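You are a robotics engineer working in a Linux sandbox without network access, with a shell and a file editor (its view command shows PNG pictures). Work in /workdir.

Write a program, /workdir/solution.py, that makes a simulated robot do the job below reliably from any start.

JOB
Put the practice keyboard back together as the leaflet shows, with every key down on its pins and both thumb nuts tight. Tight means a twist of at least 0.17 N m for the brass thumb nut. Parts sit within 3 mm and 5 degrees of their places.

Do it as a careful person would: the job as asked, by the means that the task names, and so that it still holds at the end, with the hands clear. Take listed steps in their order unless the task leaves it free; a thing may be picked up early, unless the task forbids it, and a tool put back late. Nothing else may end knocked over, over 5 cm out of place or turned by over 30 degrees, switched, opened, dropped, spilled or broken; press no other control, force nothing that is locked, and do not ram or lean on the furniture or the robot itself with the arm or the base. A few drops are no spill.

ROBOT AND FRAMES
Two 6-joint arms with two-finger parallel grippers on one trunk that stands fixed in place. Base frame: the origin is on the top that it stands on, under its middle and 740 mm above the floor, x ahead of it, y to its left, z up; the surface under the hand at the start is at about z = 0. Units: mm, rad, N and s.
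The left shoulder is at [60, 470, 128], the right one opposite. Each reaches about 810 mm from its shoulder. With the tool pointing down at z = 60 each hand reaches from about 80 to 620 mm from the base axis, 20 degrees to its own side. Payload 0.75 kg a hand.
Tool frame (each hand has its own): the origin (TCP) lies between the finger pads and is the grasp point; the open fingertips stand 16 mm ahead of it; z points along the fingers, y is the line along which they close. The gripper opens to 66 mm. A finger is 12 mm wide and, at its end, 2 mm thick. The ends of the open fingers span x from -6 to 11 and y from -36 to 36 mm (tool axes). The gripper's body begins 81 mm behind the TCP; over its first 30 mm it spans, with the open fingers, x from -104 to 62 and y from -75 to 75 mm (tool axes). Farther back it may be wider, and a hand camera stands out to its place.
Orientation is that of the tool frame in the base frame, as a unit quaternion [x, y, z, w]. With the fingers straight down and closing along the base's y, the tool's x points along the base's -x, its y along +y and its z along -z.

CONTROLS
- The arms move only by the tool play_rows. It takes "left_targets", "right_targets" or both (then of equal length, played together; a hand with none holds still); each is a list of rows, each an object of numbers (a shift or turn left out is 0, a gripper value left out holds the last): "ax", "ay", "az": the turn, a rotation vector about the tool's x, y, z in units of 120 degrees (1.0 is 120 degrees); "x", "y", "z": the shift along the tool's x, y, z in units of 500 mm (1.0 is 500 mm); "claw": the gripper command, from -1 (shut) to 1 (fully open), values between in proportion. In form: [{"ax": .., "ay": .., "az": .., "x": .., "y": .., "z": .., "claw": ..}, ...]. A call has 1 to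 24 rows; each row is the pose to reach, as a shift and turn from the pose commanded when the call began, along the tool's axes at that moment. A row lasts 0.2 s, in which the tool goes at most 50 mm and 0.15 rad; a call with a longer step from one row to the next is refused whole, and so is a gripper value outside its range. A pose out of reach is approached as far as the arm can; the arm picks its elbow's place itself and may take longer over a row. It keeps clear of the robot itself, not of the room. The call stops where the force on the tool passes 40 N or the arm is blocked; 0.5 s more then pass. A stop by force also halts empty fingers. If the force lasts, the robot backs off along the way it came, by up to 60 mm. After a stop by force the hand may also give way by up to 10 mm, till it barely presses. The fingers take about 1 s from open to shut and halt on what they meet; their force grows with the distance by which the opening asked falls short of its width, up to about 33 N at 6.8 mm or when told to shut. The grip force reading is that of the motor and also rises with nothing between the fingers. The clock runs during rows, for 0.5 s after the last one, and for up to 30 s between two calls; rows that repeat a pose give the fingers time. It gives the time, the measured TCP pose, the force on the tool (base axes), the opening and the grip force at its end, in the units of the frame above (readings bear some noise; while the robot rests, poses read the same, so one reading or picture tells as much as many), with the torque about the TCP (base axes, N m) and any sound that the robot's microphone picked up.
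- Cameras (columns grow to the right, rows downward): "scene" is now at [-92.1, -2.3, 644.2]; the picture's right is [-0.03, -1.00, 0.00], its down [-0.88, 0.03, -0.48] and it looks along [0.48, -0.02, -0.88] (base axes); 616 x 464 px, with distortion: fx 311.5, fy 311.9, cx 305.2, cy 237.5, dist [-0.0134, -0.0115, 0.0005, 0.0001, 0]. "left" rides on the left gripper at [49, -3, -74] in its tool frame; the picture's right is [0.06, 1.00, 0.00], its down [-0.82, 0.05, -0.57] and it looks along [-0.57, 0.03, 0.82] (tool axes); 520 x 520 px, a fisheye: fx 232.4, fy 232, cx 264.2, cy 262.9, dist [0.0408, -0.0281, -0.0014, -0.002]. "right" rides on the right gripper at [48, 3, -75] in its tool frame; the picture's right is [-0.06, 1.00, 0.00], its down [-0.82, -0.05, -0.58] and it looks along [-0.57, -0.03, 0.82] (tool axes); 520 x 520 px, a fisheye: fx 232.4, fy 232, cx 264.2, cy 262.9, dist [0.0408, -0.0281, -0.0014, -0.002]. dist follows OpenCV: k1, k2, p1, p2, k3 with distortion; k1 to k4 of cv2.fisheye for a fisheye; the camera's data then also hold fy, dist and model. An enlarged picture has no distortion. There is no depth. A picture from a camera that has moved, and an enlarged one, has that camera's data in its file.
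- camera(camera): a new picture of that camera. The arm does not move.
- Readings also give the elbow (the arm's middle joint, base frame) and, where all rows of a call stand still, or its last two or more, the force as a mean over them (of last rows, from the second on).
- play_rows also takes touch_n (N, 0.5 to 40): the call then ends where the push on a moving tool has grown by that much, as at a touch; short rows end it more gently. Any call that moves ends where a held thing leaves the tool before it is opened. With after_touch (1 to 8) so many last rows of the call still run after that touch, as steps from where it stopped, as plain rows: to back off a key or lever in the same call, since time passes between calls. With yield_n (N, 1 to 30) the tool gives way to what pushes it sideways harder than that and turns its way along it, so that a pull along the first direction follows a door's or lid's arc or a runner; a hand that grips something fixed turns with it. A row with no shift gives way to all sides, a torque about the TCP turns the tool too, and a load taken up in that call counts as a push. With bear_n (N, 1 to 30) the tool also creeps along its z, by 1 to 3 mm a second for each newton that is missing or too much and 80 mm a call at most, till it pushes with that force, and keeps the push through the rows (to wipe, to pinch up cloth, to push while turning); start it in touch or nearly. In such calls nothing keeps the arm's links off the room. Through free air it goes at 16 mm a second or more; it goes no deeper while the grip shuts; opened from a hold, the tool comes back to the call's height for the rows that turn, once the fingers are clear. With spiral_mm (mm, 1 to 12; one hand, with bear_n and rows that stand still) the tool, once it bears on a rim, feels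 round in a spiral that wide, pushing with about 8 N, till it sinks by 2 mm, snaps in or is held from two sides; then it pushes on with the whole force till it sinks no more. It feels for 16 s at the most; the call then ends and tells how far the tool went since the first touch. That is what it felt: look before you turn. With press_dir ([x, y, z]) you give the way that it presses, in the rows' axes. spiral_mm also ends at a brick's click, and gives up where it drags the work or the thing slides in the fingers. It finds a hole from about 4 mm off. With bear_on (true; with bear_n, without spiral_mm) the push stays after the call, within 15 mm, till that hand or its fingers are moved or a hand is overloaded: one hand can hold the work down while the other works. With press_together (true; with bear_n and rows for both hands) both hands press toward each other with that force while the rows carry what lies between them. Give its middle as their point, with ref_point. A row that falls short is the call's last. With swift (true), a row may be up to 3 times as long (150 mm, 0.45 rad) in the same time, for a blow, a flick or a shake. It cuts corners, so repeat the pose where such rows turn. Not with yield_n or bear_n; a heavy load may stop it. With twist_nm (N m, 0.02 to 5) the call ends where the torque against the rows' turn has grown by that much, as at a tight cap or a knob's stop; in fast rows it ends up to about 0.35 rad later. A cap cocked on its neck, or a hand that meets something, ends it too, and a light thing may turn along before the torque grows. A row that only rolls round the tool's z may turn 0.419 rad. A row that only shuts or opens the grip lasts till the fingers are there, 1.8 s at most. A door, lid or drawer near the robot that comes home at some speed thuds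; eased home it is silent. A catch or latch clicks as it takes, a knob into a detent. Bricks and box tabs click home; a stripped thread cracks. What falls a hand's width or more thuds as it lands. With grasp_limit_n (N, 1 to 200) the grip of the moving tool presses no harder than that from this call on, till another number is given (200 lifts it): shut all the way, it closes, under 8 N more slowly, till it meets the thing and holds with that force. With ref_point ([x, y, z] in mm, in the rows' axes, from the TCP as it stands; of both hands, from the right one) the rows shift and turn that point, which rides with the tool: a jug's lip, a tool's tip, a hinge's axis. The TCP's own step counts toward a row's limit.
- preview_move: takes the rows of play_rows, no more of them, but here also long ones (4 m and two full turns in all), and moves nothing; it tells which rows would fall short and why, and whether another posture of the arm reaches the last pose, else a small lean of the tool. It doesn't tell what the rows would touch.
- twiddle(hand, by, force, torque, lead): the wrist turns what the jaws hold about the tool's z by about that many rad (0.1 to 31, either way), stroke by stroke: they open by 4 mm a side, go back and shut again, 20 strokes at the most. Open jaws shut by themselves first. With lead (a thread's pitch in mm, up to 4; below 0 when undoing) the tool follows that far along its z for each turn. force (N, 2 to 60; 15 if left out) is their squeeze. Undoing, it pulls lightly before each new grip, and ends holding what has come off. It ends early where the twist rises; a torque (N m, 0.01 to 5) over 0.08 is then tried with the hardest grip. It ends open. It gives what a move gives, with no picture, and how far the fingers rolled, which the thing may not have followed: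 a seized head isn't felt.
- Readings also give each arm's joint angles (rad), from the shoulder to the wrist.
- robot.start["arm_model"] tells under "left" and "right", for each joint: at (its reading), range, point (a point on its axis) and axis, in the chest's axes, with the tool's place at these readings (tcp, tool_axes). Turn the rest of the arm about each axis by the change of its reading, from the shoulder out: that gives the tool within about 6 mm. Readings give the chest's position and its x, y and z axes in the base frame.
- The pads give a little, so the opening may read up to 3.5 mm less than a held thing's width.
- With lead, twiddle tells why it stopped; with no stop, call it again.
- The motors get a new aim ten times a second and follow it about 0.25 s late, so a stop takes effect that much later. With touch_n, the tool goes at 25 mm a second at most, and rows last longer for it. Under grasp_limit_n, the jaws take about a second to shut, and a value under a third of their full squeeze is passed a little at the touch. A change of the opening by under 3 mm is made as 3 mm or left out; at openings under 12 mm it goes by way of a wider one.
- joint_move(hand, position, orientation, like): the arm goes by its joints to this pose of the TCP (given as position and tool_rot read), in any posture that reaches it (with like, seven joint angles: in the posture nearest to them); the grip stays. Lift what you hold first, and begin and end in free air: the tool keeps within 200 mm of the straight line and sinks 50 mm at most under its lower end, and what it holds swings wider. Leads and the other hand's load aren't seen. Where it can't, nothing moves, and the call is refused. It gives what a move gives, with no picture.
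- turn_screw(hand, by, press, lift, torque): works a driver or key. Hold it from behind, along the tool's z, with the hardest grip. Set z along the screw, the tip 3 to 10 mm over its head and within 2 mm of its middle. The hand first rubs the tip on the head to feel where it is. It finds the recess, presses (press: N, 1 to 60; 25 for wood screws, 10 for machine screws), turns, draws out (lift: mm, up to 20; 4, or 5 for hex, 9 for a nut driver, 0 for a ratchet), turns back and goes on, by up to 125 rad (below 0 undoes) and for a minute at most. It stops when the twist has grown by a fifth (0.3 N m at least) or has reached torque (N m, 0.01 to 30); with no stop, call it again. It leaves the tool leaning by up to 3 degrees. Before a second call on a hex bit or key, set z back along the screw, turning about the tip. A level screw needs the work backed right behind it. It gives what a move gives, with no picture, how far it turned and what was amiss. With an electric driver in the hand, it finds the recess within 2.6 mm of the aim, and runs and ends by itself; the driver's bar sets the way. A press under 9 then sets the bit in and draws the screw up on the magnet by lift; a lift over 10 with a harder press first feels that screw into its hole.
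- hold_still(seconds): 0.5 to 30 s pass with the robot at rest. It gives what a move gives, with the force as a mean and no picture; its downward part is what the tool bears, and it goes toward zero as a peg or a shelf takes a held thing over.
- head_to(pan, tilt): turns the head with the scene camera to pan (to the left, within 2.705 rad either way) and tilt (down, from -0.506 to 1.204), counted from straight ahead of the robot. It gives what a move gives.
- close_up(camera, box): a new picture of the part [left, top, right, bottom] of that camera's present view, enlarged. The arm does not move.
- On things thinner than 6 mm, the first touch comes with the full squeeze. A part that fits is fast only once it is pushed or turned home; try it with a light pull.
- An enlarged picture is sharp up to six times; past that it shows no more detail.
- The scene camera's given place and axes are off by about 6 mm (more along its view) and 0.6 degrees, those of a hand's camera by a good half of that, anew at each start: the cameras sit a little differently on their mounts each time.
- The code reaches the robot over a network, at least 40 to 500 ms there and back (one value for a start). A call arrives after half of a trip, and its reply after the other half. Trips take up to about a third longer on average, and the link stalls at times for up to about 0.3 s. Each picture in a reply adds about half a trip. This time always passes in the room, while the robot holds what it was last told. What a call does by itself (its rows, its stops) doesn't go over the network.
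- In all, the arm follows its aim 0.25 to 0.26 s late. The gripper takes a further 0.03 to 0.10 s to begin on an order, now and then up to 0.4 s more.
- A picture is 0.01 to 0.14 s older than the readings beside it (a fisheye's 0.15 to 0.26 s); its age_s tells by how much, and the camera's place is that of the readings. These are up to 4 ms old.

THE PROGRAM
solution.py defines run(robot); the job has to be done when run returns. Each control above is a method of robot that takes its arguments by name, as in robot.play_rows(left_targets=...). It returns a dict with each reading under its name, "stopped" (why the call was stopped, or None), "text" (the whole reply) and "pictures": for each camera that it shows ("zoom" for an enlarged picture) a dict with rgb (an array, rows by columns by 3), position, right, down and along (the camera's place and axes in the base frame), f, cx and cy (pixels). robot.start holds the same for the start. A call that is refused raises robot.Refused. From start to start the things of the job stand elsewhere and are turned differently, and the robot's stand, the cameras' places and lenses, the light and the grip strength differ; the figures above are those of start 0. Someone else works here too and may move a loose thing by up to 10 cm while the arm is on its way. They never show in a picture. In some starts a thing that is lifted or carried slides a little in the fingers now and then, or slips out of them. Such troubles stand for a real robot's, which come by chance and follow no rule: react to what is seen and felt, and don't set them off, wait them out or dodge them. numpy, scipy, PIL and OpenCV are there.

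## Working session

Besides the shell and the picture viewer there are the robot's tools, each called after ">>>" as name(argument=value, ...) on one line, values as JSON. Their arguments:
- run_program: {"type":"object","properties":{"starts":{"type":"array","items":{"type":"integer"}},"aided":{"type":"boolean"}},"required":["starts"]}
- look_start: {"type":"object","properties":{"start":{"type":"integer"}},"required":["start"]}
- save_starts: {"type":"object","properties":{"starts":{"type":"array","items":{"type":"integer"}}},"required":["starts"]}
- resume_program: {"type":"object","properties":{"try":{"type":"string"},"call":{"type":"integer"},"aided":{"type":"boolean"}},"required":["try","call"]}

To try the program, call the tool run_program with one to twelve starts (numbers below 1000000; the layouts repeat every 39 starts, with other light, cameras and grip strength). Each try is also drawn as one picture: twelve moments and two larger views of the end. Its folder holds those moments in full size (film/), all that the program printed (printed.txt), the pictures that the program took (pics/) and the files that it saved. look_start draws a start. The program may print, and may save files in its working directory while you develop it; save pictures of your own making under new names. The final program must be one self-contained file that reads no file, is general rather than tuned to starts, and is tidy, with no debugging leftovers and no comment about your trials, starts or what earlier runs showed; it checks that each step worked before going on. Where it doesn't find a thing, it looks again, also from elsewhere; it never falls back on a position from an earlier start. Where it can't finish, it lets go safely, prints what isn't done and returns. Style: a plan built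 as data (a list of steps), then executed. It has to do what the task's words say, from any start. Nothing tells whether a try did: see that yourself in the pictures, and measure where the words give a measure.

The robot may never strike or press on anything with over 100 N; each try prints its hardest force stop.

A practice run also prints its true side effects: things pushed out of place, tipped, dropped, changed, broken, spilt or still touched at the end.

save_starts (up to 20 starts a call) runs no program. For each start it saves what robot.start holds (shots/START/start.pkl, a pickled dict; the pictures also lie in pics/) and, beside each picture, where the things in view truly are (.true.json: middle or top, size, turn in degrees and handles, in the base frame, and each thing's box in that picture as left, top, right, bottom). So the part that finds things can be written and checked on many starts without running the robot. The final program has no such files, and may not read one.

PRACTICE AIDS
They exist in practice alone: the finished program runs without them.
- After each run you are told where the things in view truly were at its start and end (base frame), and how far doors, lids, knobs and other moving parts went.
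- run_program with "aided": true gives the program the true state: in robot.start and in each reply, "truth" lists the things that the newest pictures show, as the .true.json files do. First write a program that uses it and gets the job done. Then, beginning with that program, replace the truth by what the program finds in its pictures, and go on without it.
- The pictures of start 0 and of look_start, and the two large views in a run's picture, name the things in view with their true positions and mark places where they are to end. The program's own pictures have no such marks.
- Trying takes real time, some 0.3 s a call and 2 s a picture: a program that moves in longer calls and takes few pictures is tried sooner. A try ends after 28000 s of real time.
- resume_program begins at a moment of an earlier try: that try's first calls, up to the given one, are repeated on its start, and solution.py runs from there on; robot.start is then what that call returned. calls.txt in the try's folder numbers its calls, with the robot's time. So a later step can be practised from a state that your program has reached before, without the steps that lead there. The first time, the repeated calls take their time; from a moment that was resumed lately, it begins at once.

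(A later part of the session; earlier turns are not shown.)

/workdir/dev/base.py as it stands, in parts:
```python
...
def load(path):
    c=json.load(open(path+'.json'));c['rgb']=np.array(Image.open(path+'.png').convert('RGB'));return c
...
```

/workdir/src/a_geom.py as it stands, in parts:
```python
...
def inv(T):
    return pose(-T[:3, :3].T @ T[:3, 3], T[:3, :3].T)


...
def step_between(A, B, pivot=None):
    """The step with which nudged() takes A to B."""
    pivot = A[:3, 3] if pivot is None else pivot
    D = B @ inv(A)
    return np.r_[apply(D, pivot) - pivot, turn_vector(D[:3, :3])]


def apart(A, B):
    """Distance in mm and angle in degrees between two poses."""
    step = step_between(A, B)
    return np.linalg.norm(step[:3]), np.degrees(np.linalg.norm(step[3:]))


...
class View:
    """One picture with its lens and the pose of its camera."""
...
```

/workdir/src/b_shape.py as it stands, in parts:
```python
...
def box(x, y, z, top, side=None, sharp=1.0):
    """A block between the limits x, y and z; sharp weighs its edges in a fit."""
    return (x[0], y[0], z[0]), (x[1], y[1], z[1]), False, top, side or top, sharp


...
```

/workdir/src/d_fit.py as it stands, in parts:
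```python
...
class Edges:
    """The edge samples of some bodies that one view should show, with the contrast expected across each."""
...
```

```bash
cd /workdir; cat dev/x0.py dev/x3.py; ls runs/013_start12 runs/013_start12/film
```

```text
import pickle
LOG=open('log.txt','w')
np.set_printoptions(precision=2,suppress=True,linewidth=200)
def log(*a): print(*a,file=LOG);LOG.flush()
DOWN=np.diag([-1.,1,-1])
class A0:
    def __init__(s,robot,side):
        s.r=robot;s.side=side;s.ch=Chain(robot.start,side);s.q=s.ch.angles(robot.start,side);s.qc=s.q.copy()
    def sync(s,T):
        r=s.r.joint_move(hand=s.side,position=[float(v) for v in T[:3,3]],orientation=[float(v) for v in Rotation.from_matrix(T[:3,:3]).as_quat()])
        s.q=s.ch.angles(r,s.side);s.qc=s.ch.solve(T,s.q);return r
    def play(s,qs,claw=None,**kw):
        C=s.ch.pose(s.qc);rows=[]
        qq=[s.qc]
        for q in qs:
            d,a=apart(s.ch.pose(qq[-1]),s.ch.pose(q));n=int(max(1,np.ceil(max(d/49,a/8.4))));q0=qq[-1]
            qq+=[q0+(q-q0)*(i+1)/n for i in range(n)]
        for q in qq[1:]:
            D=inv(C)@s.ch.pose(q);a=turn_vector(D[:3,:3])/(2*np.pi/3);x=D[:3,3]/500
            rows.append(dict(zip(('x','y','z','ax','ay','az'),map(float,np.r_[x,a]))))
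            if claw is not None: rows[-1]['claw']=claw
        r=s.r.play_rows(**{s.side+'_targets':rows},**kw);s.qc=np.array(qs[-1]);s.q=s.ch.angles(r,s.side);s.last=r;return r
    def go(s,T,**kw):
        C=s.ch.pose(s.qc);d,a=apart(C,T);n=int(max(1,np.ceil(max(d/45,a/8))));qs=[s.qc]
        for i in range(n):qs.append(s.ch.solve(blend(C,T,(i+1)/n),qs[-1]))
        qs=qs[1:]
        while qs:r=s.play(qs[:24],**kw);qs=qs[24:]
        return r
    def hold(s,t):
        r=s.r.hold_still(seconds=t);s.q=s.ch.angles(r,s.side);return r
def run(robot):
    rng=np.random.default_rng(int(abs(robot.start['left_position'][0])*10));rec=[]
    y0=np.median([t['centre'][1]-262*np.sign(t['centre'][1]) for t in robot.start['truth'] if 'dot' in t['name']])
    arms={s:A0(robot,s) for s in ('left','right')}
    for s,sg in (('left',1),('right',-1)): arms[s].sync(pose((330,sg*420,250),DOWN))
    for side,sg in (('left',1),('right',-1)):
        A=arms[side]
        def visit(p,R,n=1,claw=None):
            T=pose(p,R);A.go(shifted(T,[0,0,30]),claw=claw);t=A.ch.solve(T,A.qc)
            for k in range(n):
                off=np.array([.025,-.05,-.04,.03,.03,.03])*(1 if n>1 else rng.choice([-1,1],6)*[1,0,1,1,1,1]+[0,1,0,0,0,0])
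                r=A.play([t+off]*2+[t+off*a for a in [.5,.25,.12,.06,.03,0,0]])
                c=robot.camera(camera=side)['pictures'][side]
                rec.append(dict(side=side,cmd=t,q=A.q,off=off,pic=c,gap=r[side+'_finger_gap'],T=A.ch.pose(A.q),n=n))
        visit((340,y0,150),DOWN)
        visit((330,y0+sg*250,130),turn(Z,sg*40)@DOWN)
        visit((400,y0+sg*250,100),turn(Z,sg*90)@DOWN)
        visit((250,y0+sg*260,100),turn(Z,sg*90)@DOWN)
        visit((200,y0+sg*100,150),turn(Z,sg*30)@turn(Y,-20)@DOWN)
        visit((350,y0+sg*60,130),turn(Z,sg*120)@DOWN)
        visit((370,y0,125),turn(Z,sg*180)@DOWN,n=6,claw=-.6)
        visit((370,y0-sg*80,125),turn(Z,sg*180)@DOWN)
        visit((370,y0+sg*80,125),turn(Z,sg*180)@DOWN,claw=1)
        visit((350,y0,200),turn(Z,sg*150)@turn(X,25)@DOWN)
        visit((350,y0,200),turn(Z,sg*60)@turn(X,-25)@DOWN)
        visit((300,y0,180),turn(Y,-30)@DOWN)
        visit((380,y0+sg*100,180),turn(Z,-sg*70)@turn(Y,20)@DOWN)
        visit((420,y0+sg*300,130),turn(Z,-sg*90)@DOWN)
        A.go(pose((330,sg*420,250),DOWN))
    pickle.dump((rec,y0,robot.start),open('rec.pkl','wb'))
runs/013_start12:
calls.txt
film
film.png
log.txt
pics
printed.txt
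rec.pkl
solution.py

runs/013_start12/film:
00_0s.png
01_14s.png
02_32s.png
03_44s.png
04_57s.png
05_74s.png
06_87s.png
07_107s.png
08_121s.png
09_136s.png
10_164s.png
11_177s.png
```

View /workdir/runs/013_start12/film.png

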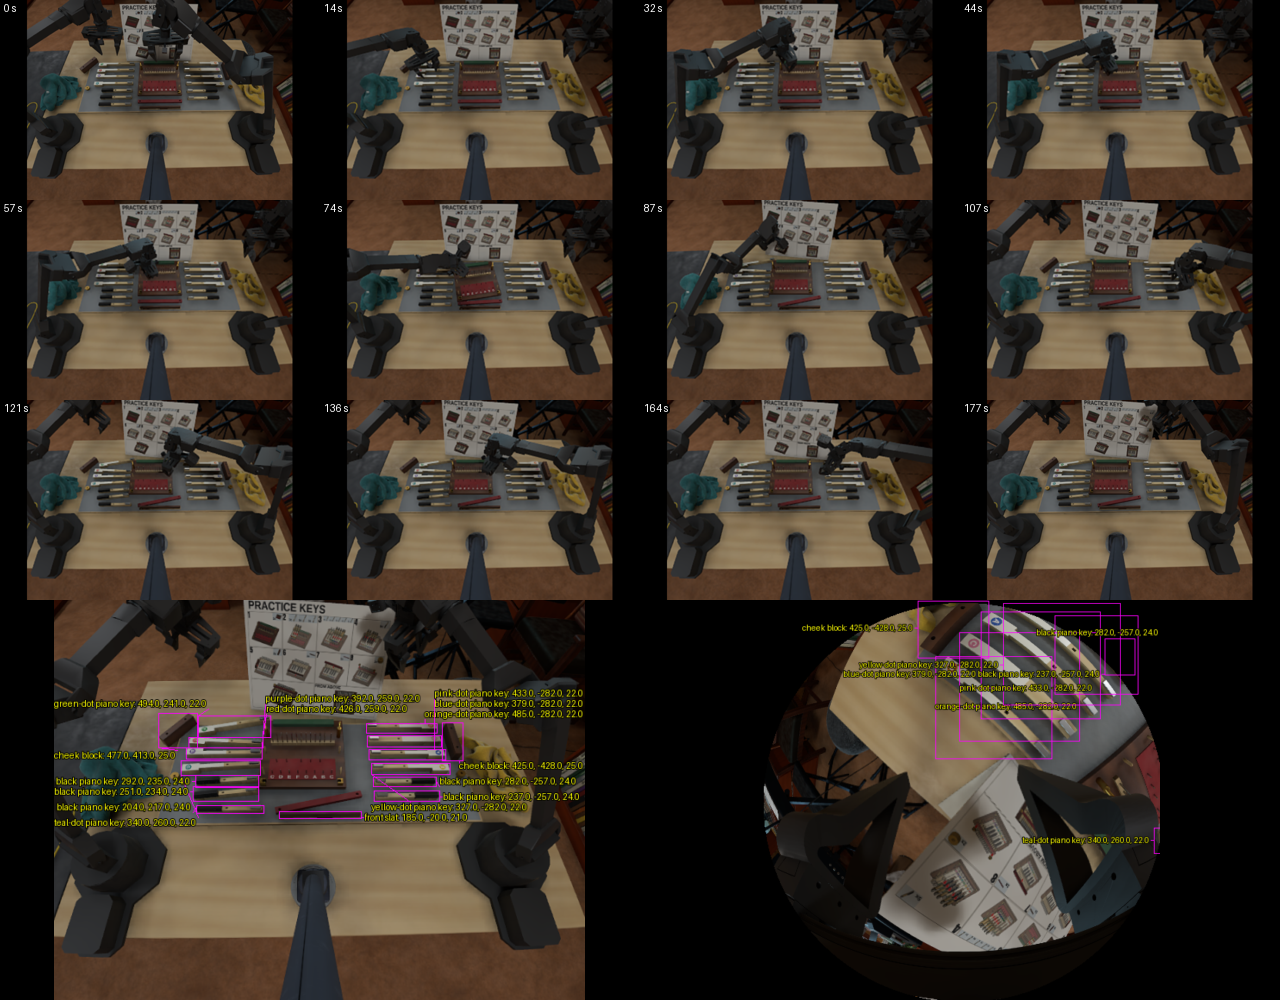

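```bash
cd /workdir; cat runs/013_start12/printed.txt | head -40; cat runs/013_start12/calls.txt | head -130 | cut -c1-150
```

```text
1 1.4 s joint_move
2 3.8 s joint_move
3 6.5 s play_rows
4 9.0 s play_rows
5 9.2 s camera
6 11.3 s play_rows
7 13.8 s play_rows
8 14.0 s camera
9 16.4 s play_rows
10 18.9 s play_rows
11 19.1 s camera
12 20.8 s play_rows
13 23.2 s play_rows
14 23.4 s camera
15 25.9 s play_rows
16 28.4 s play_rows
17 28.6 s camera
18 31.8 s play_rows
19 34.3 s play_rows
20 34.5 s camera
21 36.1 s play_rows
22 38.6 s play_rows
23 38.8 s camera
24 41.5 s play_rows
25 41.7 s camera
26 44.3 s play_rows
27 44.5 s camera
28 47.1 s play_rows
29 47.3 s camera
30 49.9 s play_rows
31 50.1 s camera
32 52.8 s play_rows
33 53.0 s camera
34 54.0 s play_rows
35 56.6 s play_rows
36 56.8 s camera
37 58.3 s play_rows
38 60.8 s play_rows
39 61.0 s camera
40 62.5 s play_rows
41 65.1 s play_rows
42 65.3 s camera
43 68.7 s play_rows
44 71.2 s play_rows
45 71.4 s camera
46 74.0 s play_rows
47 76.5 s play_rows
48 76.7 s camera
49 79.9 s play_rows
50 82.4 s play_rows
51 82.6 s camera
52 84.0 s play_rows
53 86.7 s play_rows
54 86.9 s camera
55 90.2 s play_rows
56 93.0 s play_rows
57 95.5 s play_rows
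58 95.8 s camera
59 97.8 s play_rows
60 100.4 s play_rows
61 100.6 s camera
62 102.8 s play_rows
63 105.3 s play_rows
64 105.5 s camera
65 107.2 s play_rows
66 109.7 s play_rows
67 109.9 s camera
68 112.3 s play_rows
69 114.9 s play_rows
70 115.1 s camera
71 118.3 s play_rows
72 120.8 s play_rows
73 121.0 s camera
74 122.5 s play_rows
75 125.0 s play_rows
76 125.2 s camera
77 127.8 s play_rows
78 128.0 s camera
79 130.6 s play_rows
80 130.8 s camera
81 133.4 s play_rows
82 133.6 s camera
83 136.2 s play_rows
84 136.4 s camera
85 139.1 s play_rows
86 139.3 s camera
87 140.3 s play_rows
88 142.9 s play_rows
89 143.1 s camera
90 144.5 s play_rows
91 147.1 s play_rows
92 147.2 s camera
93 149.1 s play_rows
94 151.6 s play_rows
95 151.8 s camera
96 155.3 s play_rows
97 157.8 s play_rows
98 158.0 s camera
99 160.9 s play_rows
100 163.4 s play_rows
101 163.6 s camera
102 166.6 s play_rows
103 169.1 s play_rows
104 169.3 s camera
105 170.8 s play_rows
106 173.3 s play_rows
107 173.5 s camera
108 176.8 s play_rows
```

```bash
cd /workdir; cat mont.py; python mont.py pics/tmp.png 2 1 runs/013_start12/film/04_57s.png runs/013_start12/film/05_74s.png runs/013_start12/film/06_87s.png runs/013_start12/film/11_177s.png; ls runs/013_start12/pics | head -50; cat runs/013_start12/log.txt | head
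```

```text
import sys
from PIL import Image
def mont(files,out,cols=2,scale=1.0):
    ims=[Image.open(f).convert('RGB') for f in files]
    w=max(i.width for i in ims);h=max(i.height for i in ims)
    rows=(len(ims)+cols-1)//cols
    M=Image.new('RGB',(w*cols,h*rows))
    for k,i in enumerate(ims): M.paste(i,((k%cols)*w,(k//cols)*h))
    if scale!=1: M=M.resize((int(M.width*scale),int(M.height*scale)),Image.LANCZOS)
    M.save(out)
if __name__=='__main__':
    mont(sys.argv[4:],sys.argv[1],int(sys.argv[2]),float(sys.argv[3]))
000_left.json
000_left.png
000_right.json
000_right.png
000_scene.json
000_scene.png
006_left.json
006_left.png
010_left.json
010_left.png
014_left.json
014_left.png
017_left.json
017_left.png
021_left.json
021_left.png
025_left.json
025_left.png
029_left.json
029_left.png
031_left.json
031_left.png
034_left.json
034_left.png
036_left.json
036_left.png
039_left.json
039_left.png
041_left.json
041_left.png
045_left.json
045_left.png
048_left.json
048_left.png
052_left.json
052_left.png
056_left.json
056_left.png
060_left.json
060_left.png
064_left.json
064_left.png
068_left.json
068_left.png
073_right.json
073_right.png
077_right.json
077_right.png
080_right.json
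080_right.png
```

View /workdir/pics/tmp.png

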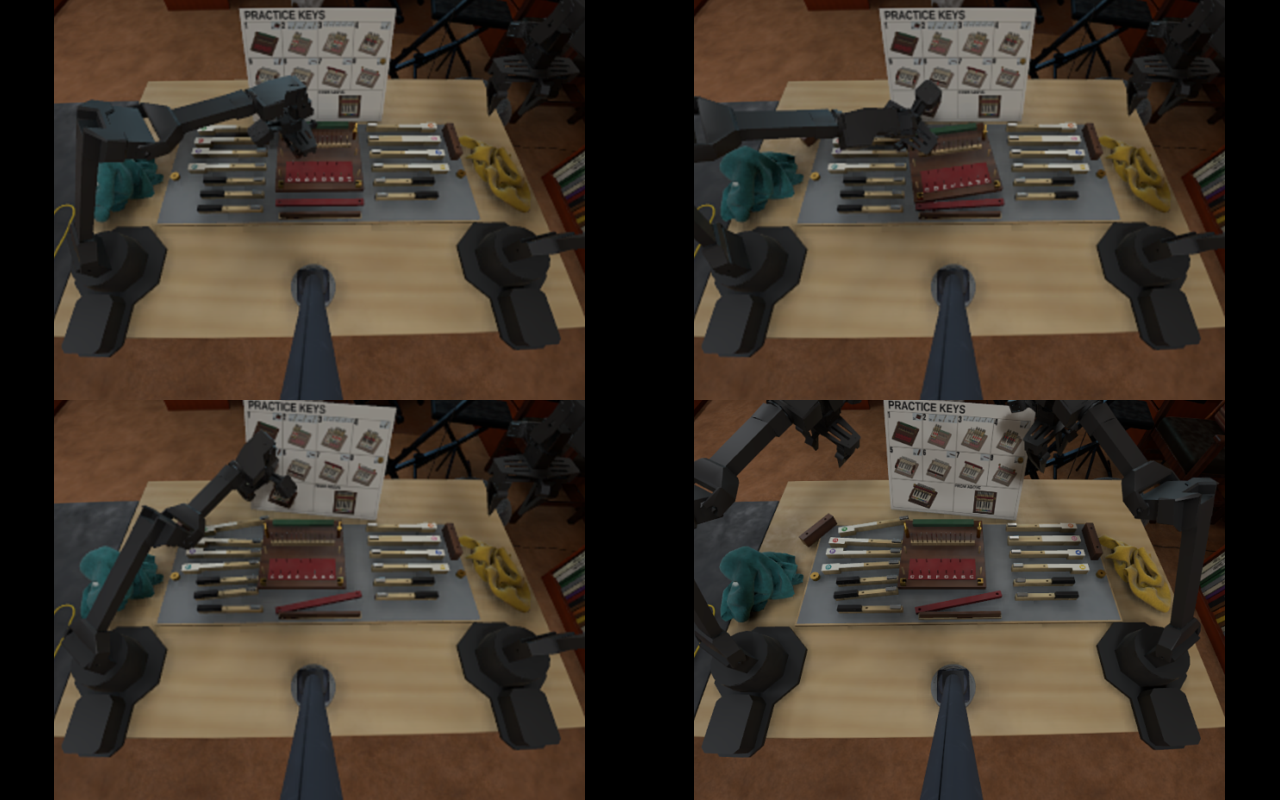

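```bash
cd /workdir; cat > /tmp/a.py <<'E'
import pickle,numpy as np
np.set_printoptions(precision=1,suppress=True,linewidth=200)
for s in (12,35):
    rec,y0,st=pickle.load(open(f'runs/013_start{s}/rec.pkl','rb'))
    for i,r in enumerate(rec):
        if s==12 and r['side']=='left' or i in(0,12,13,14,15,16,17):print(s,i,r['side'],r['T'][:3,3],r['T'][:3,2].round(2)*100,(r['q']-r['cmd'])*1000,np.round(r['q'],2)*100)
E
python /tmp/a.py; cd runs/013_start12/pics; python /workdir/mont.py /workdir/pics/tmp.png 3 0.8 045_left.png 048_left.png 052_left.png 056_left.png 060_left.png 064_left.png
```

```text
12 0 left [335.7 -20.9 126.1] [  -2.    3. -100.] [   7.   -60.9  206.3    1.4 -104.6   10.4] [106.  97.  34.   0. 187. 106.]
12 1 left [329.6 229.4 127.8] [  -0.    0. -100.] [    1.7 -1612.7  3278.     -1.6 -1661.9    -5.7] [ 73.   6. 184.   0. 125. 142.]
12 2 left [397.9 228.4  96.9] [  -1.    1. -100.] [    8.1 -1442.   2933.6    -4.9 -1481.8     6.2] [ 62.  27. 166.  -0. 122. 219.]
12 3 left [251.  240.6  99.2] [  -0.    0. -100.] [   -4.5 -1901.5  3865.5    -4.7 -1960.9    -6.2] [ 88. -10. 213.   0. 111. 245.]
12 4 left [200.3  84.8 142.5] [ 29.  19. -94.] [   -5.  -1292.6  2644.6   476.8 -1195.6   783.2] [138.  28. 153. -33. 148. 196.]
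12 5 left [348.8  39.5 121.8] [  -1.    1. -100.] [   3.4 -790.5 1629.    -2.4 -822.9  -12.9] [ 98.  62. 101.  -0. 153. 306.]
12 6 left [347.5  38.2  94.6] [  -3.    2. -100.] [  -27.9  -381.1   811.3    12.6  -400.4 -1087.4] [ 98.  64. 106.   1. 147. 306.]
12 7 left [347.3  38.4  95.3] [  -2.    1. -100.] [  -27.8  -389.9   824.1    12.7  -412.7 -1087.4] [ 98.  63. 107.   1. 146. 306.]
12 8 left [346.9  38.9  94.7] [  -3.    2. -100.] [  -27.2  -385.    817.7    11.1  -403.  -1089.4] [ 98.  64. 107.   1. 147. 306.]
12 9 left [347.9  39.2  95.1] [  -2.    2. -100.] [  -27.7  -387.3   820.3     7.5  -407.2 -1091.4] [ 98.  63. 107.   1. 146. 306.]
12 10 left [347.2  38.3  94.1] [  -3.    2. -100.] [  -28.2  -383.8   817.9    14.4  -406.5 -1093.3] [ 98.  64. 107.   1. 146. 305.]
12 11 left [348.6  38.6  95.9] [  -2.    1. -100.] [  -28.1  -387.2   817.4     7.4  -408.2 -1089.5] [ 98.  63. 107.   1. 146. 306.]
12 12 left [341.1  34.9  69.8] [  -3.    1. -100.] [  -82.1  -405.8   881.     17.9  -448.8 -1159.5] [ 99.  65. 113.   2. 139. 305.]
12 13 left [440.7  53.3  90.9] [  -2.    2. -100.] [  -95.3   310.2  -449.6     7.2   168.8 -1167.4] [ 83.  89.  61.   1. 167. 290.]
12 14 left [417.5  48.5  97.5] [-17.  -1. -99.] [ -76.   220.2 -120.1 -275.3  179.3 -832. ] [ 82.  92.  53.  13. 179. 273.]
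12 15 left [423.8  51.1 102.3] [ 36. -29. -89.] [ -227.9  -867.1  2067.3   128.2 -1282.3  -754.8] [ 89.  43. 146. -14.  78. 124.]
12 16 left [372.4  79.4  80.8] [ 57. -25. -78.] [ -247.8 -1071.6  2463.9  -147.9 -1574.9  -111.7] [104.  29. 185. -76.  57.  78.]
12 17 left [509.9 123.7 100.8] [ 33.  44. -83.] [ -75.9 -200.   731.8 -429.8 -760.2 -725.7] [  85.   95.   57.  -58.  172. -112.]
12 18 left [581.2 172.4  81.7] [ 31.  31. -90.] [  179.   -625.4  1743.   -450.4 -1173.7  -347. ] [  66.  100.   49.  -45.  159. -144.]
35 0 left [342.8 -17.2 132.3] [  -2.    2. -100.] [ -8.2 -39.  140.5   4.2 -70.   -3.9] [104.  97.  31.   0. 189. 105.]
35 12 left [351.7  31.  126.8] [  -2.   -0. -100.] [  -97.2  -457.2   794.4    23.5  -323.  -1153.8] [ 98.  65.  94.   2. 157. 306.]
35 13 left [423.1  43.7 158.1] [  -5.   -4. -100.] [  -79.5  -488.9   941.3    64.   -449.6 -1101.7] [ 84.  95.  27.   6. 192. 296.]
35 14 left [433.8  52.9 127.2] [  -8.   -4. -100.] [ -87.9 -268.4  757.  -368.6 -245.6 -863.3] [ 81.  89.  49.   9. 179. 290.]
35 15 left [425.7  51.4 138.5] [ 47. -23. -85.] [ -179.8  -907.3  2030.8   -56.6 -1211.6  -479.6] [ 94.  39. 143. -33.  85. 151.]
35 16 left [397.1  83.4 117. ] [ 68. -14. -72.] [ -231.2 -1063.   2363.1  -280.  -1394.6   114. ] [106.  30. 175. -89.  75. 100.]
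35 17 left [505.4 132.5 150. ] [ 34.  47. -82.] [ -72.8   78.5   16.1 -512.2 -332.5 -685.4] [  85.   96.   40.  -63.  187. -103.]
```

View /workdir/pics/tmp.png

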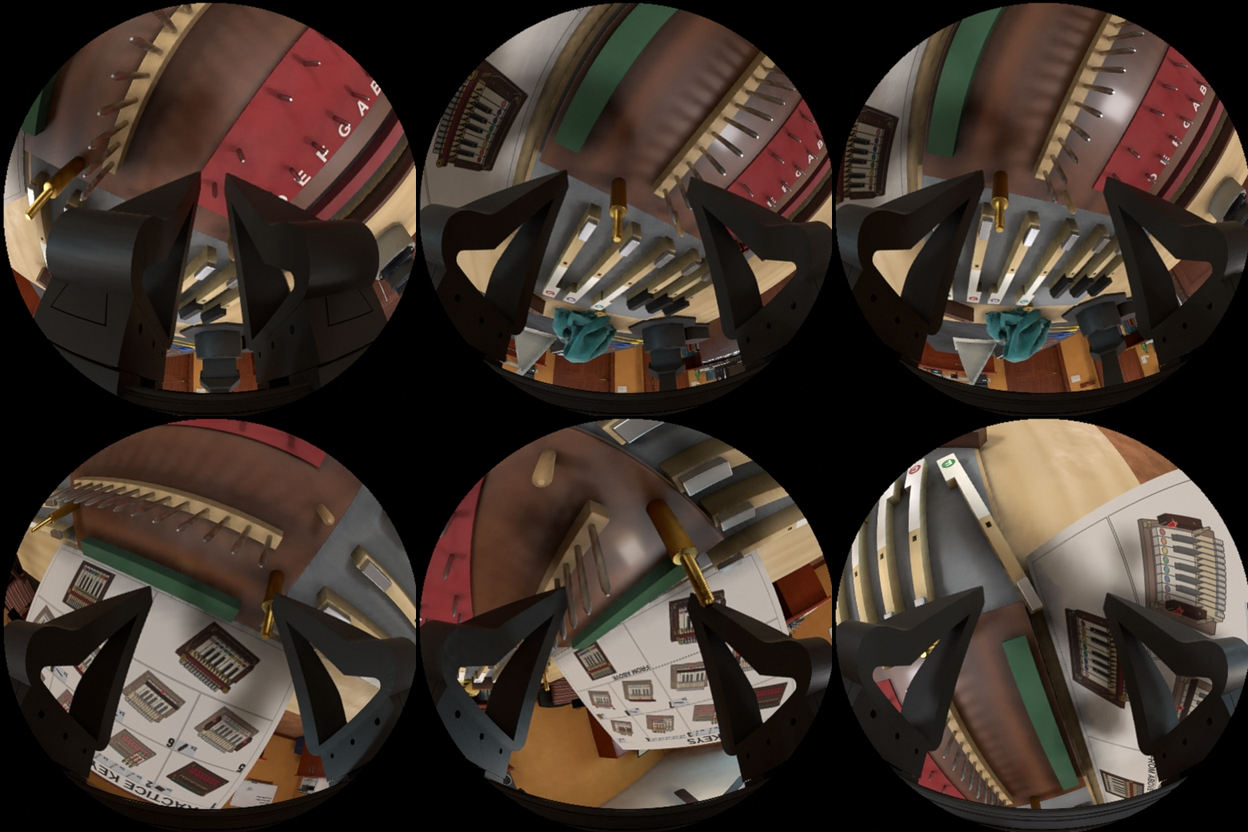

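```bash
cd /workdir; cat > /tmp/a.py <<'E'
import pickle,numpy as np
np.set_printoptions(precision=3,suppress=True,linewidth=200)
for n in (0,12):
  st=pickle.load(open(f'shots/{n}/start.pkl','rb'))
  print({k:v for k,v in st.items() if k not in('pictures','arm_model','text','truth')})
  for side in ('left','right'):
    m=st['arm_model'][side]
    for k,v in m.items():print(side,k);print(np.array(v))
  break
E
python /tmp/a.py
```

```text
{'stopped': None, 't': 0.0, 'left_position': [318.3, 154.0, 225.0], 'left_tool_rot': [0.002, 1.0, 0.009, -0.007], 'left_ft_force': [0.3, 0.3, 0.5], 'left_wrist_torque': [-0.02, 0.01, 0.02], 'left_finger_gap': 66.0, 'left_grasp_force': 0.0, 'left_joint angles': [0.885, 0.183, 0.0, 1.346, 0.0, 1.635, 0.88], 'left_elbow': [132.1, 382.1, 412.0], 'right_position': [335.2, -106.8, 224.3], 'right_tool_rot': [-0.004, 1.0, -0.009, -0.007], 'right_ft_force': [-0.6, 0.8, -0.7], 'right_wrist_torque': [0.03, 0.0, -0.02], 'right_finger_gap': 66.0, 'right_grasp_force': 0.0, 'right_joint angles': [0.922, 0.363, 0.0, 1.086, 0.002, 1.716, 0.915], 'right_elbow': [157.9, -340.9, 387.1], 'chest position': [0.0, 0.1, 128.0], 'chest axes': [[1.0, 0.0, 0.0], [0.0, 1.0, 0.0], [0.0, 0.0, 1.0]], 'head pan, tilt': [-0.033, 1.075]}
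left at
[0.886 0.183 0.    1.346 0.    1.636 0.88 ]
left range
[[-3.054  3.054]
 [-1.815  1.222]
 [ 0.     0.   ]
 [ 0.035  3.107]
 [-3.054  3.054]
 [-1.833  2.199]
 [-3.054  3.054]]
left point
[[ 60.  470.  -48. ]
 [ 60.  470.    0. ]
 [ 60.  470.    0. ]
 [131.6 382.4 284.2]
 [258.1 227.6 292.4]
 [321.3 150.3 296.6]
 [319.8 152.2 191.8]]
left axis
[[ 0.     0.    -1.   ]
 [ 0.774  0.633  0.   ]
 [ 0.     0.     0.   ]
 [ 0.774  0.633  0.   ]
 [-0.632  0.774 -0.041]
 [ 0.774  0.633 -0.   ]
 [ 0.015 -0.018  1.   ]]
left slides
[False False False False False False False]
left tcp
[318.4 153.9  96.9]
left tool_axes
[[-1.     0.004  0.014]
 [ 0.005  1.     0.018]
 [-0.014  0.018 -1.   ]]
right at
[0.922 0.362 0.    1.085 0.001 1.716 0.914]
right range
[[-3.054  3.054]
 [-1.815  1.222]
 [ 0.     0.   ]
 [ 0.035  3.107]
 [-3.054  3.054]
 [-1.833  2.199]
 [-3.054  3.054]]
right point
[[  60.  -470.   -48. ]
 [  60.  -470.     0. ]
 [  60.  -470.     0. ]
 [ 157.9 -340.9  259.4]
 [ 277.9 -182.8  284. ]
 [ 337.9 -103.7  296.3]
 [ 336.4 -105.5  191.6]]
right axis
[[ 0.     0.     1.   ]
 [-0.797  0.604  0.   ]
 [ 0.     0.     0.   ]
 [-0.797  0.604  0.   ]
 [ 0.6    0.791  0.123]
 [-0.797  0.604  0.001]
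 [-0.014 -0.017 -1.   ]]
right slides
[False False False False False False False]
right tcp
[ 335.1 -107.    96.6]
right tool_axes
[[-1.    -0.007  0.013]
 [-0.007  1.    -0.017]
 [-0.013 -0.017 -1.   ]]
```

```bash
cd /workdir; cat > /tmp/a.py <<'E'
import pickle,numpy as np,json
np.set_printoptions(precision=3,suppress=True,linewidth=200)
for n in range(39):
  st=pickle.load(open(f'shots/{n}/start.pkl','rb'))
  t=json.load(open(f'shots/{n}/pics/000_scene.true.json'))
  t=t if isinstance(t,list) else t.get('things',t)
  k=[x for x in t if x['name'].startswith(('teal','yellow'))]
  m=st['arm_model']['left'];p=np.array(m['point']);
  print(n,st['chest position'],st['chest axes'][0],[(x['name'][:4],x['centre']) for x in k],np.linalg.norm(p[3]-p[1]).round(2),np.linalg.norm(p[5]-p[3]).round(2),np.linalg.norm(p[5]-m['tcp']).round(2),p[1])
E
python /tmp/a.py | head -14; cat dev/base.py | head -60
```

```text
0 [0.0, 0.1, 128.0] [1.0, 0.0, 0.0] [('yell', [327.0, -332.0, 22.0]), ('teal', [336.0, 192.0, 22.0])] 305.89 300.02 199.75 [ 60. 470.   0.]
1 [0.0, 0.0, 128.1] [1.0, 0.0, 0.0] [('yell', [327.0, -182.0, 22.0]), ('teal', [336.0, 342.0, 22.0])] 305.89 300.09 199.74 [ 60. 470.   0.]
2 [0.2, -0.1, 127.9] [1.0, -0.0002, 0.0] [('yell', [327.0, -282.0, 22.0]), ('teal', [336.0, 242.0, 22.0])] 305.91 300.04 199.74 [ 60. 470.   0.]
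3 [0.1, 0.1, 128.0] [1.0, -0.0002, 0.0] [('yell', [327.0, -282.0, 22.0]), ('teal', [336.0, 242.0, 22.0])] 305.85 300.01 199.74 [ 60. 470.   0.]
4 [-0.0, 0.0, 128.1] [1.0, -0.0002, 0.0] [('yell', [327.0, -232.0, 22.0]), ('teal', [336.0, 292.0, 22.0])] 305.84 300.08 199.74 [ 60. 470.   0.]
5 [-0.0, 0.0, 128.0] [1.0, -0.0002, 0.0] [('yell', [327.0, -282.0, 22.0]), ('teal', [336.0, 242.0, 22.0])] 305.85 300.03 199.74 [ 60. 470.   0.]
6 [0.0, -0.0, 128.0] [1.0, -0.0002, 0.0] [('yell', [327.0, -282.0, 22.0]), ('teal', [336.0, 242.0, 22.0])] 305.92 300.01 199.74 [ 60. 470.   0.]
7 [0.1, -0.2, 128.1] [1.0, 0.0, 0.0] [('yell', [327.0, -282.0, 22.0]), ('teal', [336.0, 242.0, 22.0])] 305.85 300.01 199.75 [ 60. 470.   0.]
8 [-0.0, -0.1, 127.9] [1.0, -0.0002, 0.0] [('yell', [327.0, -282.0, 22.0]), ('teal', [336.0, 242.0, 22.0])] 305.87 299.97 199.74 [ 60. 470.   0.]
9 [-0.1, -0.1, 127.9] [1.0, -0.0002, 0.0] [('yell', [327.0, -282.0, 22.0]), ('teal', [336.0, 242.0, 22.0])] 305.87 300.07 199.73 [ 60. 470.   0.]
10 [-0.2, -0.0, 128.1] [1.0, -0.0002, 0.0] [('yell', [327.0, -282.0, 22.0]), ('teal', [336.0, 242.0, 22.0])] 305.87 300.02 199.75 [ 60. 470.   0.]
11 [-0.1, 0.0, 128.0] [1.0, -0.0002, 0.0] [('yell', [327.0, -232.0, 22.0]), ('teal', [336.0, 292.0, 22.0])] 305.92 299.98 199.74 [ 60. 470.   0.]
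12 [-0.1, -0.1, 127.9] [1.0, -0.0002, 0.0] [('yell', [327.0, -282.0, 22.0]), ('teal', [336.0, 242.0, 22.0])] 305.86 299.98 199.75 [ 60. 470.   0.]
13 [0.1, 0.1, 128.0] [1.0, -0.0002, 0.0] [('yell', [327.0, -282.0, 22.0]), ('teal', [336.0, 242.0, 22.0])] 305.86 299.93 199.75 [ 60. 470.   0.]
import numpy as np, cv2, json, time
from scipy.spatial.transform import Rotation as Rot
from PIL import Image

def cam_R(c):
    R=np.array([c['right'],c['down'],c['along']],float).T
    u,_,vt=np.linalg.svd(R)
    return u@vt
def project(c,P):
    P=np.atleast_2d(np.asarray(P,float))
    q=(P-np.asarray(c['position']))@cam_R(c)
    m=c.get('model'); f=c['f']; fy=c.get('fy',f)
    if m=='fisheye':
        r=np.hypot(q[:,0],q[:,1]); th=np.arctan2(r,q[:,2]); k=c['dist']
        td=th*(1+k[0]*th**2+k[1]*th**4+k[2]*th**6+k[3]*th**8)
        s=td/np.maximum(r,1e-9)
        return np.c_[c['cx']+f*q[:,0]*s,c['cy']+fy*q[:,1]*s]
    x=q[:,0]/q[:,2];y=q[:,1]/q[:,2]
    if m=='radial':
        k1,k2,p1,p2,k3=c['dist'];r2=x*x+y*y;s=1+k1*r2+k2*r2**2+k3*r2**3
        x,y=x*s+2*p1*x*y+p2*(r2+2*x*x),y*s+p1*(r2+2*y*y)+2*p2*x*y
    return np.c_[c['cx']+f*x,c['cy']+fy*y]
def rays(c,uv):
    uv=np.atleast_2d(np.asarray(uv,float))
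    m=c.get('model'); f=c['f']; fy=c.get('fy',f)
    x=(uv[:,0]-c['cx'])/f;y=(uv[:,1]-c['cy'])/fy
    if m=='fisheye':
        td=np.hypot(x,y);k=c['dist'];th=td.copy()
        for _ in range(10): th=td/(1+k[0]*th**2+k[1]*th**4+k[2]*th**6+k[3]*th**8)
        s=np.sin(th)/np.maximum(td,1e-9)
        d=np.c_[x*s,y*s,np.cos(th)]
    else:
        if m=='radial':
            k1,k2,p1,p2,k3=c['dist'];x0,y0=x.copy(),y.copy()
            for _ in range(8):
                r2=x*x+y*y;s=1+k1*r2+k2*r2**2+k3*r2**3
                x,y=(x0-2*p1*x*y-p2*(r2+2*x*x))/s,(y0-p1*(r2+2*y*y)-2*p2*x*y)/s
        d=np.c_[x,y,np.ones_like(x)];d/=np.linalg.norm(d,axis=1)[:,None]
    return d@cam_R(c).T
def on_plane(c,uv,z):
    d=rays(c,uv);p=np.asarray(c['position'],float)
    return p+d*((z-p[2])/d[:,2])[:,None]
def load(path):
    c=json.load(open(path+'.json'));c['rgb']=np.array(Image.open(path+'.png').convert('RGB'));return c
DOWN=np.diag([-1.,1,-1])
def Rz(a): return Rot.from_euler('z',a).as_matrix()
def Ry(a): return Rot.from_euler('y',a).as_matrix()
def Rx(a): return Rot.from_euler('x',a).as_matrix()
class Arm:
    def __init__(s,robot,side):
        s.r=robot;s.side=side;st=robot.start
        s.p=np.array(st[side+'_position'],float);s.R=Rot.from_quat(st[side+'_tool_rot']).as_matrix()
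        s.last=st
    def rows(s,p,R,n=None,claw=None,step=45,ast=0.14):
        d=s.R.T@(np.array(p,float)-s.p);rv=Rot.from_matrix(s.R.T@R).as_rotvec()
        n=n or max(1,int(np.ceil(max(np.linalg.norm(d)/step,np.linalg.norm(rv)/ast))))
        out=[]
        for i in range(1,n+1):
            t=i/n;a=rv*t/(2*np.pi/3);x=d*t/500
            o=dict(ax=a[0],ay=a[1],az=a[2],x=x[0],y=x[1],z=x[2])
```

```bash
cd /workdir; cat > src/e_kin.py <<'E'
# -------------------------------------------------------------- kinematics

JOINTS = [0, 1, 3, 4, 5, 6]
DOWN = np.diag([-1.0, 1.0, -1.0])


def about_y(angle):
    c, s = np.cos(angle), np.sin(angle)
    return np.array([[c, 0, s], [0, 1, 0], [-s, 0, c]])


def about_z(angle):
    c, s = np.cos(angle), np.sin(angle)
    return np.array([[c, -s, 0], [s, c, 0], [0, 0, 1]])


class Chain:
    """Kinematics of one arm as its motors read it: waist, shoulder, elbow, forearm roll, wrist and roll."""

    def __init__(self, start, side):
        model = start['arm_model'][side]
        points, at = np.array(model['point'])[JOINTS], np.array(model['at'])[JOINTS]
        self.side, self.sign = side, 1 if side == 'left' else -1
        self.range = np.array(model['range'])[JOINTS]
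        self.shoulder = points[1] + start['chest position']
        self.upper, self.fore, self.hand = np.linalg.norm(np.diff([*points[[1, 2, 4]], model['tcp']], axis=0), axis=1)
        rise = points[2] - points[1]
        self.crook = np.arctan2(rise @ about_z(-self.sign * at[0])[:, 0], rise[2]) - at[1]

    def forward(self, q):
        """The tool's pose, and the points and axes of the joints."""
        waist = about_z(-self.sign * q[0])
        elbow = self.shoulder + self.upper * (waist @ about_y(q[1] + self.crook))[:, 2]
        fore = waist @ about_y(q[1] + q[2]) @ about_z(-self.sign * q[3])
        wrist = elbow + self.fore * fore[:, 2]
        R = fore @ about_y(q[4]) @ about_z(-self.sign * q[5])
        points = np.array([self.shoulder, self.shoulder, elbow, wrist, wrist, wrist])
        axes = np.array([-self.sign * Z, waist[:, 1], waist[:, 1], -self.sign * fore[:, 2], fore[:, 1], -self.sign * R[:, 2]])
        return pose(wrist + self.hand * R[:, 2], R), points, axes

    def pose(self, q):
        return self.forward(q)[0]

    def jacobian(self, q):
        T, points, axes = self.forward(q)
        return T, np.vstack([np.cross(axes, T[:3, 3] - points).T, axes.T])

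    def solve(self, T, near=None):
        """Joint angles for a tool pose with the elbow up and the wrist bent down, or None beyond reach."""
        to_wrist = T[:3, 3] - self.hand * T[:3, 2] - self.shoulder
        span = np.linalg.norm(to_wrist)
        cos = (span ** 2 - self.upper ** 2 - self.fore ** 2) / (2 * self.upper * self.fore)
        if abs(cos) > 1:
            return None
        bend, swing = np.arccos(cos), np.arctan2(to_wrist[1], to_wrist[0])
        lean = np.arccos(to_wrist[2] / span) - np.arctan2(self.fore * np.sin(bend), self.upper + self.fore * cos)
        W = (about_z(swing) @ about_y(lean + bend)).T @ T[:3, :3]
        q = np.array([-self.sign * swing, lean - self.crook, bend + self.crook, -self.sign * np.arctan2(W[1, 2], W[0, 2]),
                      np.arccos(np.clip(W[2, 2], -1, 1)), -self.sign * np.arctan2(W[2, 1], -W[2, 0])])
        if near is not None:
            q[[3, 5]] += 2 * np.pi * np.rint((near - q)[[3, 5]] / (2 * np.pi))
        return q

    def room(self, q):
        """How far in rad the joints are from a limit, a straight elbow or a straight wrist."""
        if q is None:
            return -1.0
        return min(np.min(q - self.range[:, 0]), np.min(self.range[:, 1] - q), q[2] - self.crook, q[4] - 0.15)

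    def angles(self, reply):
        """Joint angles from a reading, sharpened by the finer reading of the tool's place."""
        q = np.array(reply[self.side + '_joint angles'])[JOINTS]
        T, J = self.jacobian(q)
        seen = pose(reply[self.side + '_position'], Rotation.from_quat(reply[self.side + '_tool_rot']).as_matrix())
        weight = np.r_[[1 / 0.1] * 3, [1 / 0.0007] * 3]
        A = np.vstack([J * weight[:, None], np.eye(6) / 0.0004])
        return q + np.linalg.lstsq(A, np.r_[step_between(T, seen) * weight, np.zeros(6)], rcond=None)[0]


E
cat > dev/lib.py <<'E'
import glob,pickle,json,sys,time
for _f in sorted(glob.glob('/workdir/src/*.py')): exec(compile(open(_f).read(),_f,'exec'))
from PIL import Image
np.set_printoptions(precision=2,suppress=True,linewidth=200)
def loadpic(path):
    path=path[:-4] if path.endswith('.png') else path
    c=json.load(open(path+'.json'));c['rgb']=np.array(Image.open(path+'.png').convert('RGB'));return c
def overlay(view,world,bodies=None,scale=2,gain=1.0,colour=(0,255,255),box=None):
    im=np.clip(cv2.resize(view.rgb,None,fx=scale,fy=scale,interpolation=cv2.INTER_CUBIC).astype(float)*gain,0,255).astype(np.uint8)
    bodies=[i for i in range(len(world)) if world[i][0].owner is not None] if bodies is None else bodies
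    if len(bodies):
        e=Edges(view,world,bodies,pitch=3,limit=6000)
        for p in e.pixels:
            u,v=np.rint((p+.5)*scale-.5).astype(int);im[v,u]=colour
            if scale>=3: im[v:v+2,u:u+2]=colour
    if box is not None: im=im[int(box[1]*scale):int(box[3]*scale),int(box[0]*scale):int(box[2]*scale)]
    return im
def sheet(ims,cols,out='/workdir/pics/tmp.png',scale=1):
    h=max(i.shape[0] for i in ims);w=max(i.shape[1] for i in ims);rows=-(-len(ims)//cols)
    M=np.zeros((h*rows,w*cols,3),np.uint8)
    for k,i in enumerate(ims):M[k//cols*h:k//cols*h+i.shape[0],k%cols*w:k%cols*w+i.shape[1]]=i
    if scale!=1:M=cv2.resize(M,None,fx=scale,fy=scale,interpolation=cv2.INTER_AREA)
    Image.fromarray(M).save(out)
E
cat > /tmp/a.py <<'E'
exec(open('/workdir/dev/lib.py').read())
for s in (12,35):
    rec,y0,st=pickle.load(open(f'runs/013_start{s}/rec.pkl','rb'))
    for side in('left','right'):
        ch=Chain(st,side);print(ch.upper,ch.fore,ch.hand,ch.crook,ch.shoulder)
        e=np.array([apart(ch.pose(r['q']),r['T']) for r in rec if r['side']==side]);print(e.max(0))
        print(np.abs([ch.solve(ch.pose(r['q']),r['q'])-r['q'] for r in rec if r['side']==side]).max())
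        M=np.array([step_between(np.eye(4),inv(ch.pose(r['q']))@View(r['pic']).given) for r in rec if r['side']==side]);print(M.mean(0),M.std(0)*[1,1,1,57,57,57])
print(rec[0]['pic'].keys())
E
python /tmp/a.py; cat dev/ba4.py | head -30
```

```text
305.8592813697175 299.9796826453418 199.7502941174305 0.19602086975621816 [ 59.9 469.9 127.9]
[0.19 0.06]
2.1649348980190553e-15
[ 48.03  -2.54 -74.77  -0.49  -0.46   1.46] [0.56 0.52 0.28 0.05 0.06 0.07]
305.92263727942725 299.96968180134473 199.65743161725786 0.19595350493896657 [  59.9 -470.1  127.9]
[0.33 0.07]
7.771561172376096e-16
[ 47.95   2.35 -74.41  -0.47  -0.5    1.57] [0.62 0.7  0.17 0.08 0.05 0.05]
305.86912233829685 299.96034737944944 199.64533553278923 0.19583064038483325 [ 60.  470.  128.1]
[0.23 0.07]
9.658940314238862e-15
[ 48.43  -2.69 -74.71  -0.49  -0.46   1.46] [0.5  0.61 0.18 0.05 0.03 0.03]
305.8587255580589 300.0294152245743 199.65209740946872 0.19607429557990758 [  60.  -470.   128.1]
[0.23 0.08]
1.5543122344752192e-15
[ 47.46   2.53 -74.5   -0.47  -0.5    1.57] [0.82 0.69 0.22 0.05 0.07 0.04]
dict_keys(['position', 'right', 'down', 'along', 'f', 'cx', 'cy', 'fy', 'dist', 'model', 'age_s', 'rgb'])
__name__='x'
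exec(open('/workdir/dev/ba.py').read())
G=getgroups();p,Ts=pickle.load(open('/tmp/ba3.pkl','rb'));p['pit']=24;p['tz']=79;p['bb']=5.7
for g,ts in zip(G,Ts):
    for k,v in enumerate(g):v.T=ts[0]@inv(g[0].given)@v.given
for i in range(2,15):p[f'kx{i}']=0
p.update(ky=0,kyb=0,l0=189,l1=217,lz=27,bt0=2,bt1=65,bz0=12)
fr='pit bb bx0 bx1 by bz fx0 fx1 fy fz rx0 rx1 ry rz px pr pz wx kx fpz gx0 gx1 gy gz sx sy sr sz tr tz dx0 dx1 dy dr dz ux0 ux1 uy0 uy1 uz uw uyi pa pb oy'.split()
ky='kh kw gap head ivory hole hl hw dot dotr l0 l1 lw lz bw bl bz0 bz1 bt0 bt1 btw ky kyb cd0 cd1 cr nr nh nhr n1x n1y n2x n2y'.split()
BOD=[0]+list(range(2,19))
ba(p,G,fr+ky,[10,10,8,8,6,6,5,4,3],sig=10)
print(' '.join(f'{k}={p[k]:.2f}' for k in fr+ky))
FW=1e3
s=ba(p,G,fr+ky,[5,4,4,3,3,2,2],sig=10)
print(' '.join(f'{k}={p[k]:.2f}' for k in fr+ky))
print(G[0][0].f,G[2][0].f)
for g in G: print(step_between(g[0].given,g[0].T)*[1,1,1,57.3,57.3,57.3])
W=[(Shape(s),T) for s,T in lay(p)]
pickle.dump((p,[[v.T for v in g] for g in G]),open('/tmp/ba4.pkl','wb'))
sheet([draw(v,W,BOD,mask=v.mask) for v in [G[5][0],G[10][3],G[10][1],G[0][3],G[0][5],G[0][7]]],3,'/tmp/m.png',1)
```

```bash
cd /workdir; cat > /tmp/a.py <<'E'
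exec(open('/workdir/dev/lib.py').read())
for s in (35,):
    rec,y0,st=pickle.load(open(f'runs/013_start{s}/rec.pkl','rb'))
    for side in('left','right'):
        ch=Chain(st,side)
        T0=pose(st[side+'_position'],Rotation.from_quat(st[side+'_tool_rot']).as_matrix())
        M0=inv(T0)@View(st['pictures'][side]).given;print(M0[:3,3])
        for r in rec:
            if r['side']==side:
                T=View(r['pic']).given@inv(M0);q=ch.solve(T,r['q'])
                print(step_between(r['T'],T)*[1,1,1,57,57,57],(q-r['q'])*1000,r['pic']['age_s'],r['gap'])
E
python /tmp/a.py; cat runs/013_start35/pics/006_left.json
```

```text
[ 48.43  -3.84 -74.58]
[-0.22  0.31 -0.02 -0.06  0.03 -0.09] [  0.01 -10.86  21.51   0.29 -11.83  -1.05] 0.194 66.0
[-0.76  0.14  0.03 -0.01 -0.07 -0.01] [ 1.97 -2.2   2.68 -1.56 -1.7   2.75] 0.19 66.0
[-1.29  0.12 -0.    0.04 -0.08 -0.07] [ 2.57 -3.04  4.51 -2.07 -1.86  2.52] 0.191 66.0
[-1.17 -0.28  0.09  0.08 -0.1  -0.05] [ 5.37 -0.83  0.6  -2.86  0.79  6.26] 0.187 66.0
[-1.05  0.45  0.27  0.09  0.   -0.09] [ 2.63 -1.04  0.97 -0.79  1.97  1.08] 0.194 66.0
[-1.44 -0.68  0.33  0.08 -0.04 -0.08] [ 3.59  1.06 -2.91 -1.27  3.25  2.61] 0.186 66.0
[-1.58 -0.61  0.31  0.07 -0.05 -0.05] [ 3.7   0.05 -1.12 -1.21  2.21  3.44] 0.201 13.3
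[-1.4  -0.64  0.12  0.05  0.02 -0.09] [ 3.04  1.09 -2.28 -0.16  2.75  2.09] 0.183 13.3
[-1.45 -0.59  0.08  0.07 -0.02 -0.06] [ 3.32  0.71 -1.51 -0.87  2.31  2.87] 0.189 13.3
[-1.27 -0.41  0.18  0.07 -0.04 -0.04] [ 2.99  0.2  -0.96 -1.25  1.96  2.93] 0.194 13.3
[-1.45 -0.56  0.21  0.06  0.01 -0.05] [ 3.13  0.73 -1.96 -0.4   2.89  2.76] 0.203 13.3
[-1.32 -0.49  0.3   0.11 -0.05 -0.09] [ 3.31  0.79 -2.37 -1.64  3.3   2.36] 0.206 13.3
[-1.35 -0.39  0.04  0.1  -0.05 -0.09] [ 3.21  0.28 -0.66 -1.62  1.91  2.2 ] 0.173 13.3
[-1.64 -0.41  0.3   0.06  0.02 -0.02] [ 2.93 -5.31  9.44 -0.56 -2.54  2.75] 0.193 65.8
[-1.61 -0.51  0.19  0.1  -0.03 -0.1 ] [ 3.38 -1.83  2.8  -1.63  0.52  1.85] 0.19 65.8
[-0.3   0.19  0.1   0.04 -0.11 -0.05] [ 1.18 -1.07  1.81 -3.74 -1.23  2.73] 0.186 65.8
[ 0.04 -0.25  0.42  0.1  -0.03 -0.08] [ 0.56  0.44 -1.99 -0.14  1.   -2.01] 0.187 65.8
[ 0.19 -1.06  0.1   0.09  0.19  0.06] [  0.38  30.94 -61.67  -4.2   27.87 -18.89] 0.189 65.8
[-0.31 -1.51 -0.09  0.04  0.12 -0.02] [  2.26  12.31 -23.99   0.76  13.24  -2.68] 0.192 65.8
[ 48.92   2.14 -74.27]
[-0.04 -0.04  0.48  0.02  0.05  0.01] [-0.3  -0.94  0.08  0.11  0.6   0.66] 0.212 66.0
[ 0.2  -0.77  0.04 -0.03  0.08 -0.07] [-2.35 -0.57  0.54 -0.46  1.33  0.14] 0.212 66.0
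[-0.36 -1.46  0.52  0.02  0.02 -0.03] [-3.   -3.96  3.76 -0.22  0.82 -1.3 ] 0.225 66.0
[-0.04 -1.05 -0.08  0.16 -0.04 -0.07] [-3.64 -4.09  4.38  0.94 -2.04 -1.7 ] 0.241 66.0
[ 0.05 -0.77  0.47  0.03  0.04 -0.12] [-0.89 -2.79  2.11  0.24  0.97  2.  ] 0.212 66.0
[-0.55 -1.61  0.21  0.05  0.04 -0.08] [-1.58 -6.35  9.74  0.91 -2.88  0.8 ] 0.21 66.0
[-0.79 -2.01  0.48  0.02  0.07 -0.01] [-1.79 -7.38 10.72  1.09 -1.92 -0.72] 0.212 12.7
[-1.2  -1.74  0.34  0.04  0.08  0.01] [-0.9  -7.58 11.55  1.43 -2.85 -0.24] 0.237 12.7
[-0.96 -1.92  0.11  0.03  0.1  -0.08] [-1.67 -7.12 11.55  1.72 -2.97  0.45] 0.233 12.7
[-1.18 -1.61  0.36  0.05  0.09 -0.07] [-0.93 -7.22 10.87  1.73 -2.57  1.04] 0.222 12.7
[-0.97 -1.8   0.12  0.02  0.11  0.01] [-1.49 -6.53 10.56  1.71 -2.23 -0.94] 0.238 12.7
[-0.83 -1.61  0.39  0.08  0.09 -0.1 ] [-1.6  -6.76  9.99  2.02 -2.52  0.84] 0.211 12.7
[-0.86 -2.01  0.22  0.05  0.1  -0.09] [-1.92 -7.41 12.06  2.01 -3.47 -0.  ] 0.225 12.7
[-1.15 -1.75  0.27  0.1   0.1  -0.06] [-2.1  -8.99 15.35  2.21 -5.36 -0.23] 0.224 66.0
[-0.9  -1.84  0.32  0.03  0.1  -0.06] [-1.47 -6.42  8.21  1.28 -0.47  0.81] 0.233 66.0
[ 0.27  0.52  0.08  0.05 -0.02 -0.02] [ 0.05  1.16 -2.63 -0.27  0.14  1.18] 0.226 66.0
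[-1.34  0.25  0.73  0.06  0.05 -0.04] [ 2.51 -3.85  2.58 -0.36 -0.22  4.89] 0.217 66.0
[-1.71 -0.13 -0.15  0.14 -0.13 -0.02] [  1.67 -14.27  26.79   1.9  -14.29   8.52] 0.232 66.0
[-2.18 -0.01 -0.02  0.16  0.01 -0.11] [  1.21 -18.02  34.16   3.61 -16.25   8.88] 0.227 66.0
{"position": [295.6, -22.6, 207.7], "right": [-0.0632, 0.9976, 0.0262], "down": [0.8282, 0.0378, 0.5591], "along": [0.5568, 0.0571, -0.8286], "f": 232.4, "cx": 264.2, "cy": 262.9, "fy": 232.0, "dist": [0.0408, -0.0281, -0.0014, -0.002], "model": "fisheye", "age_s": 0.194}
```

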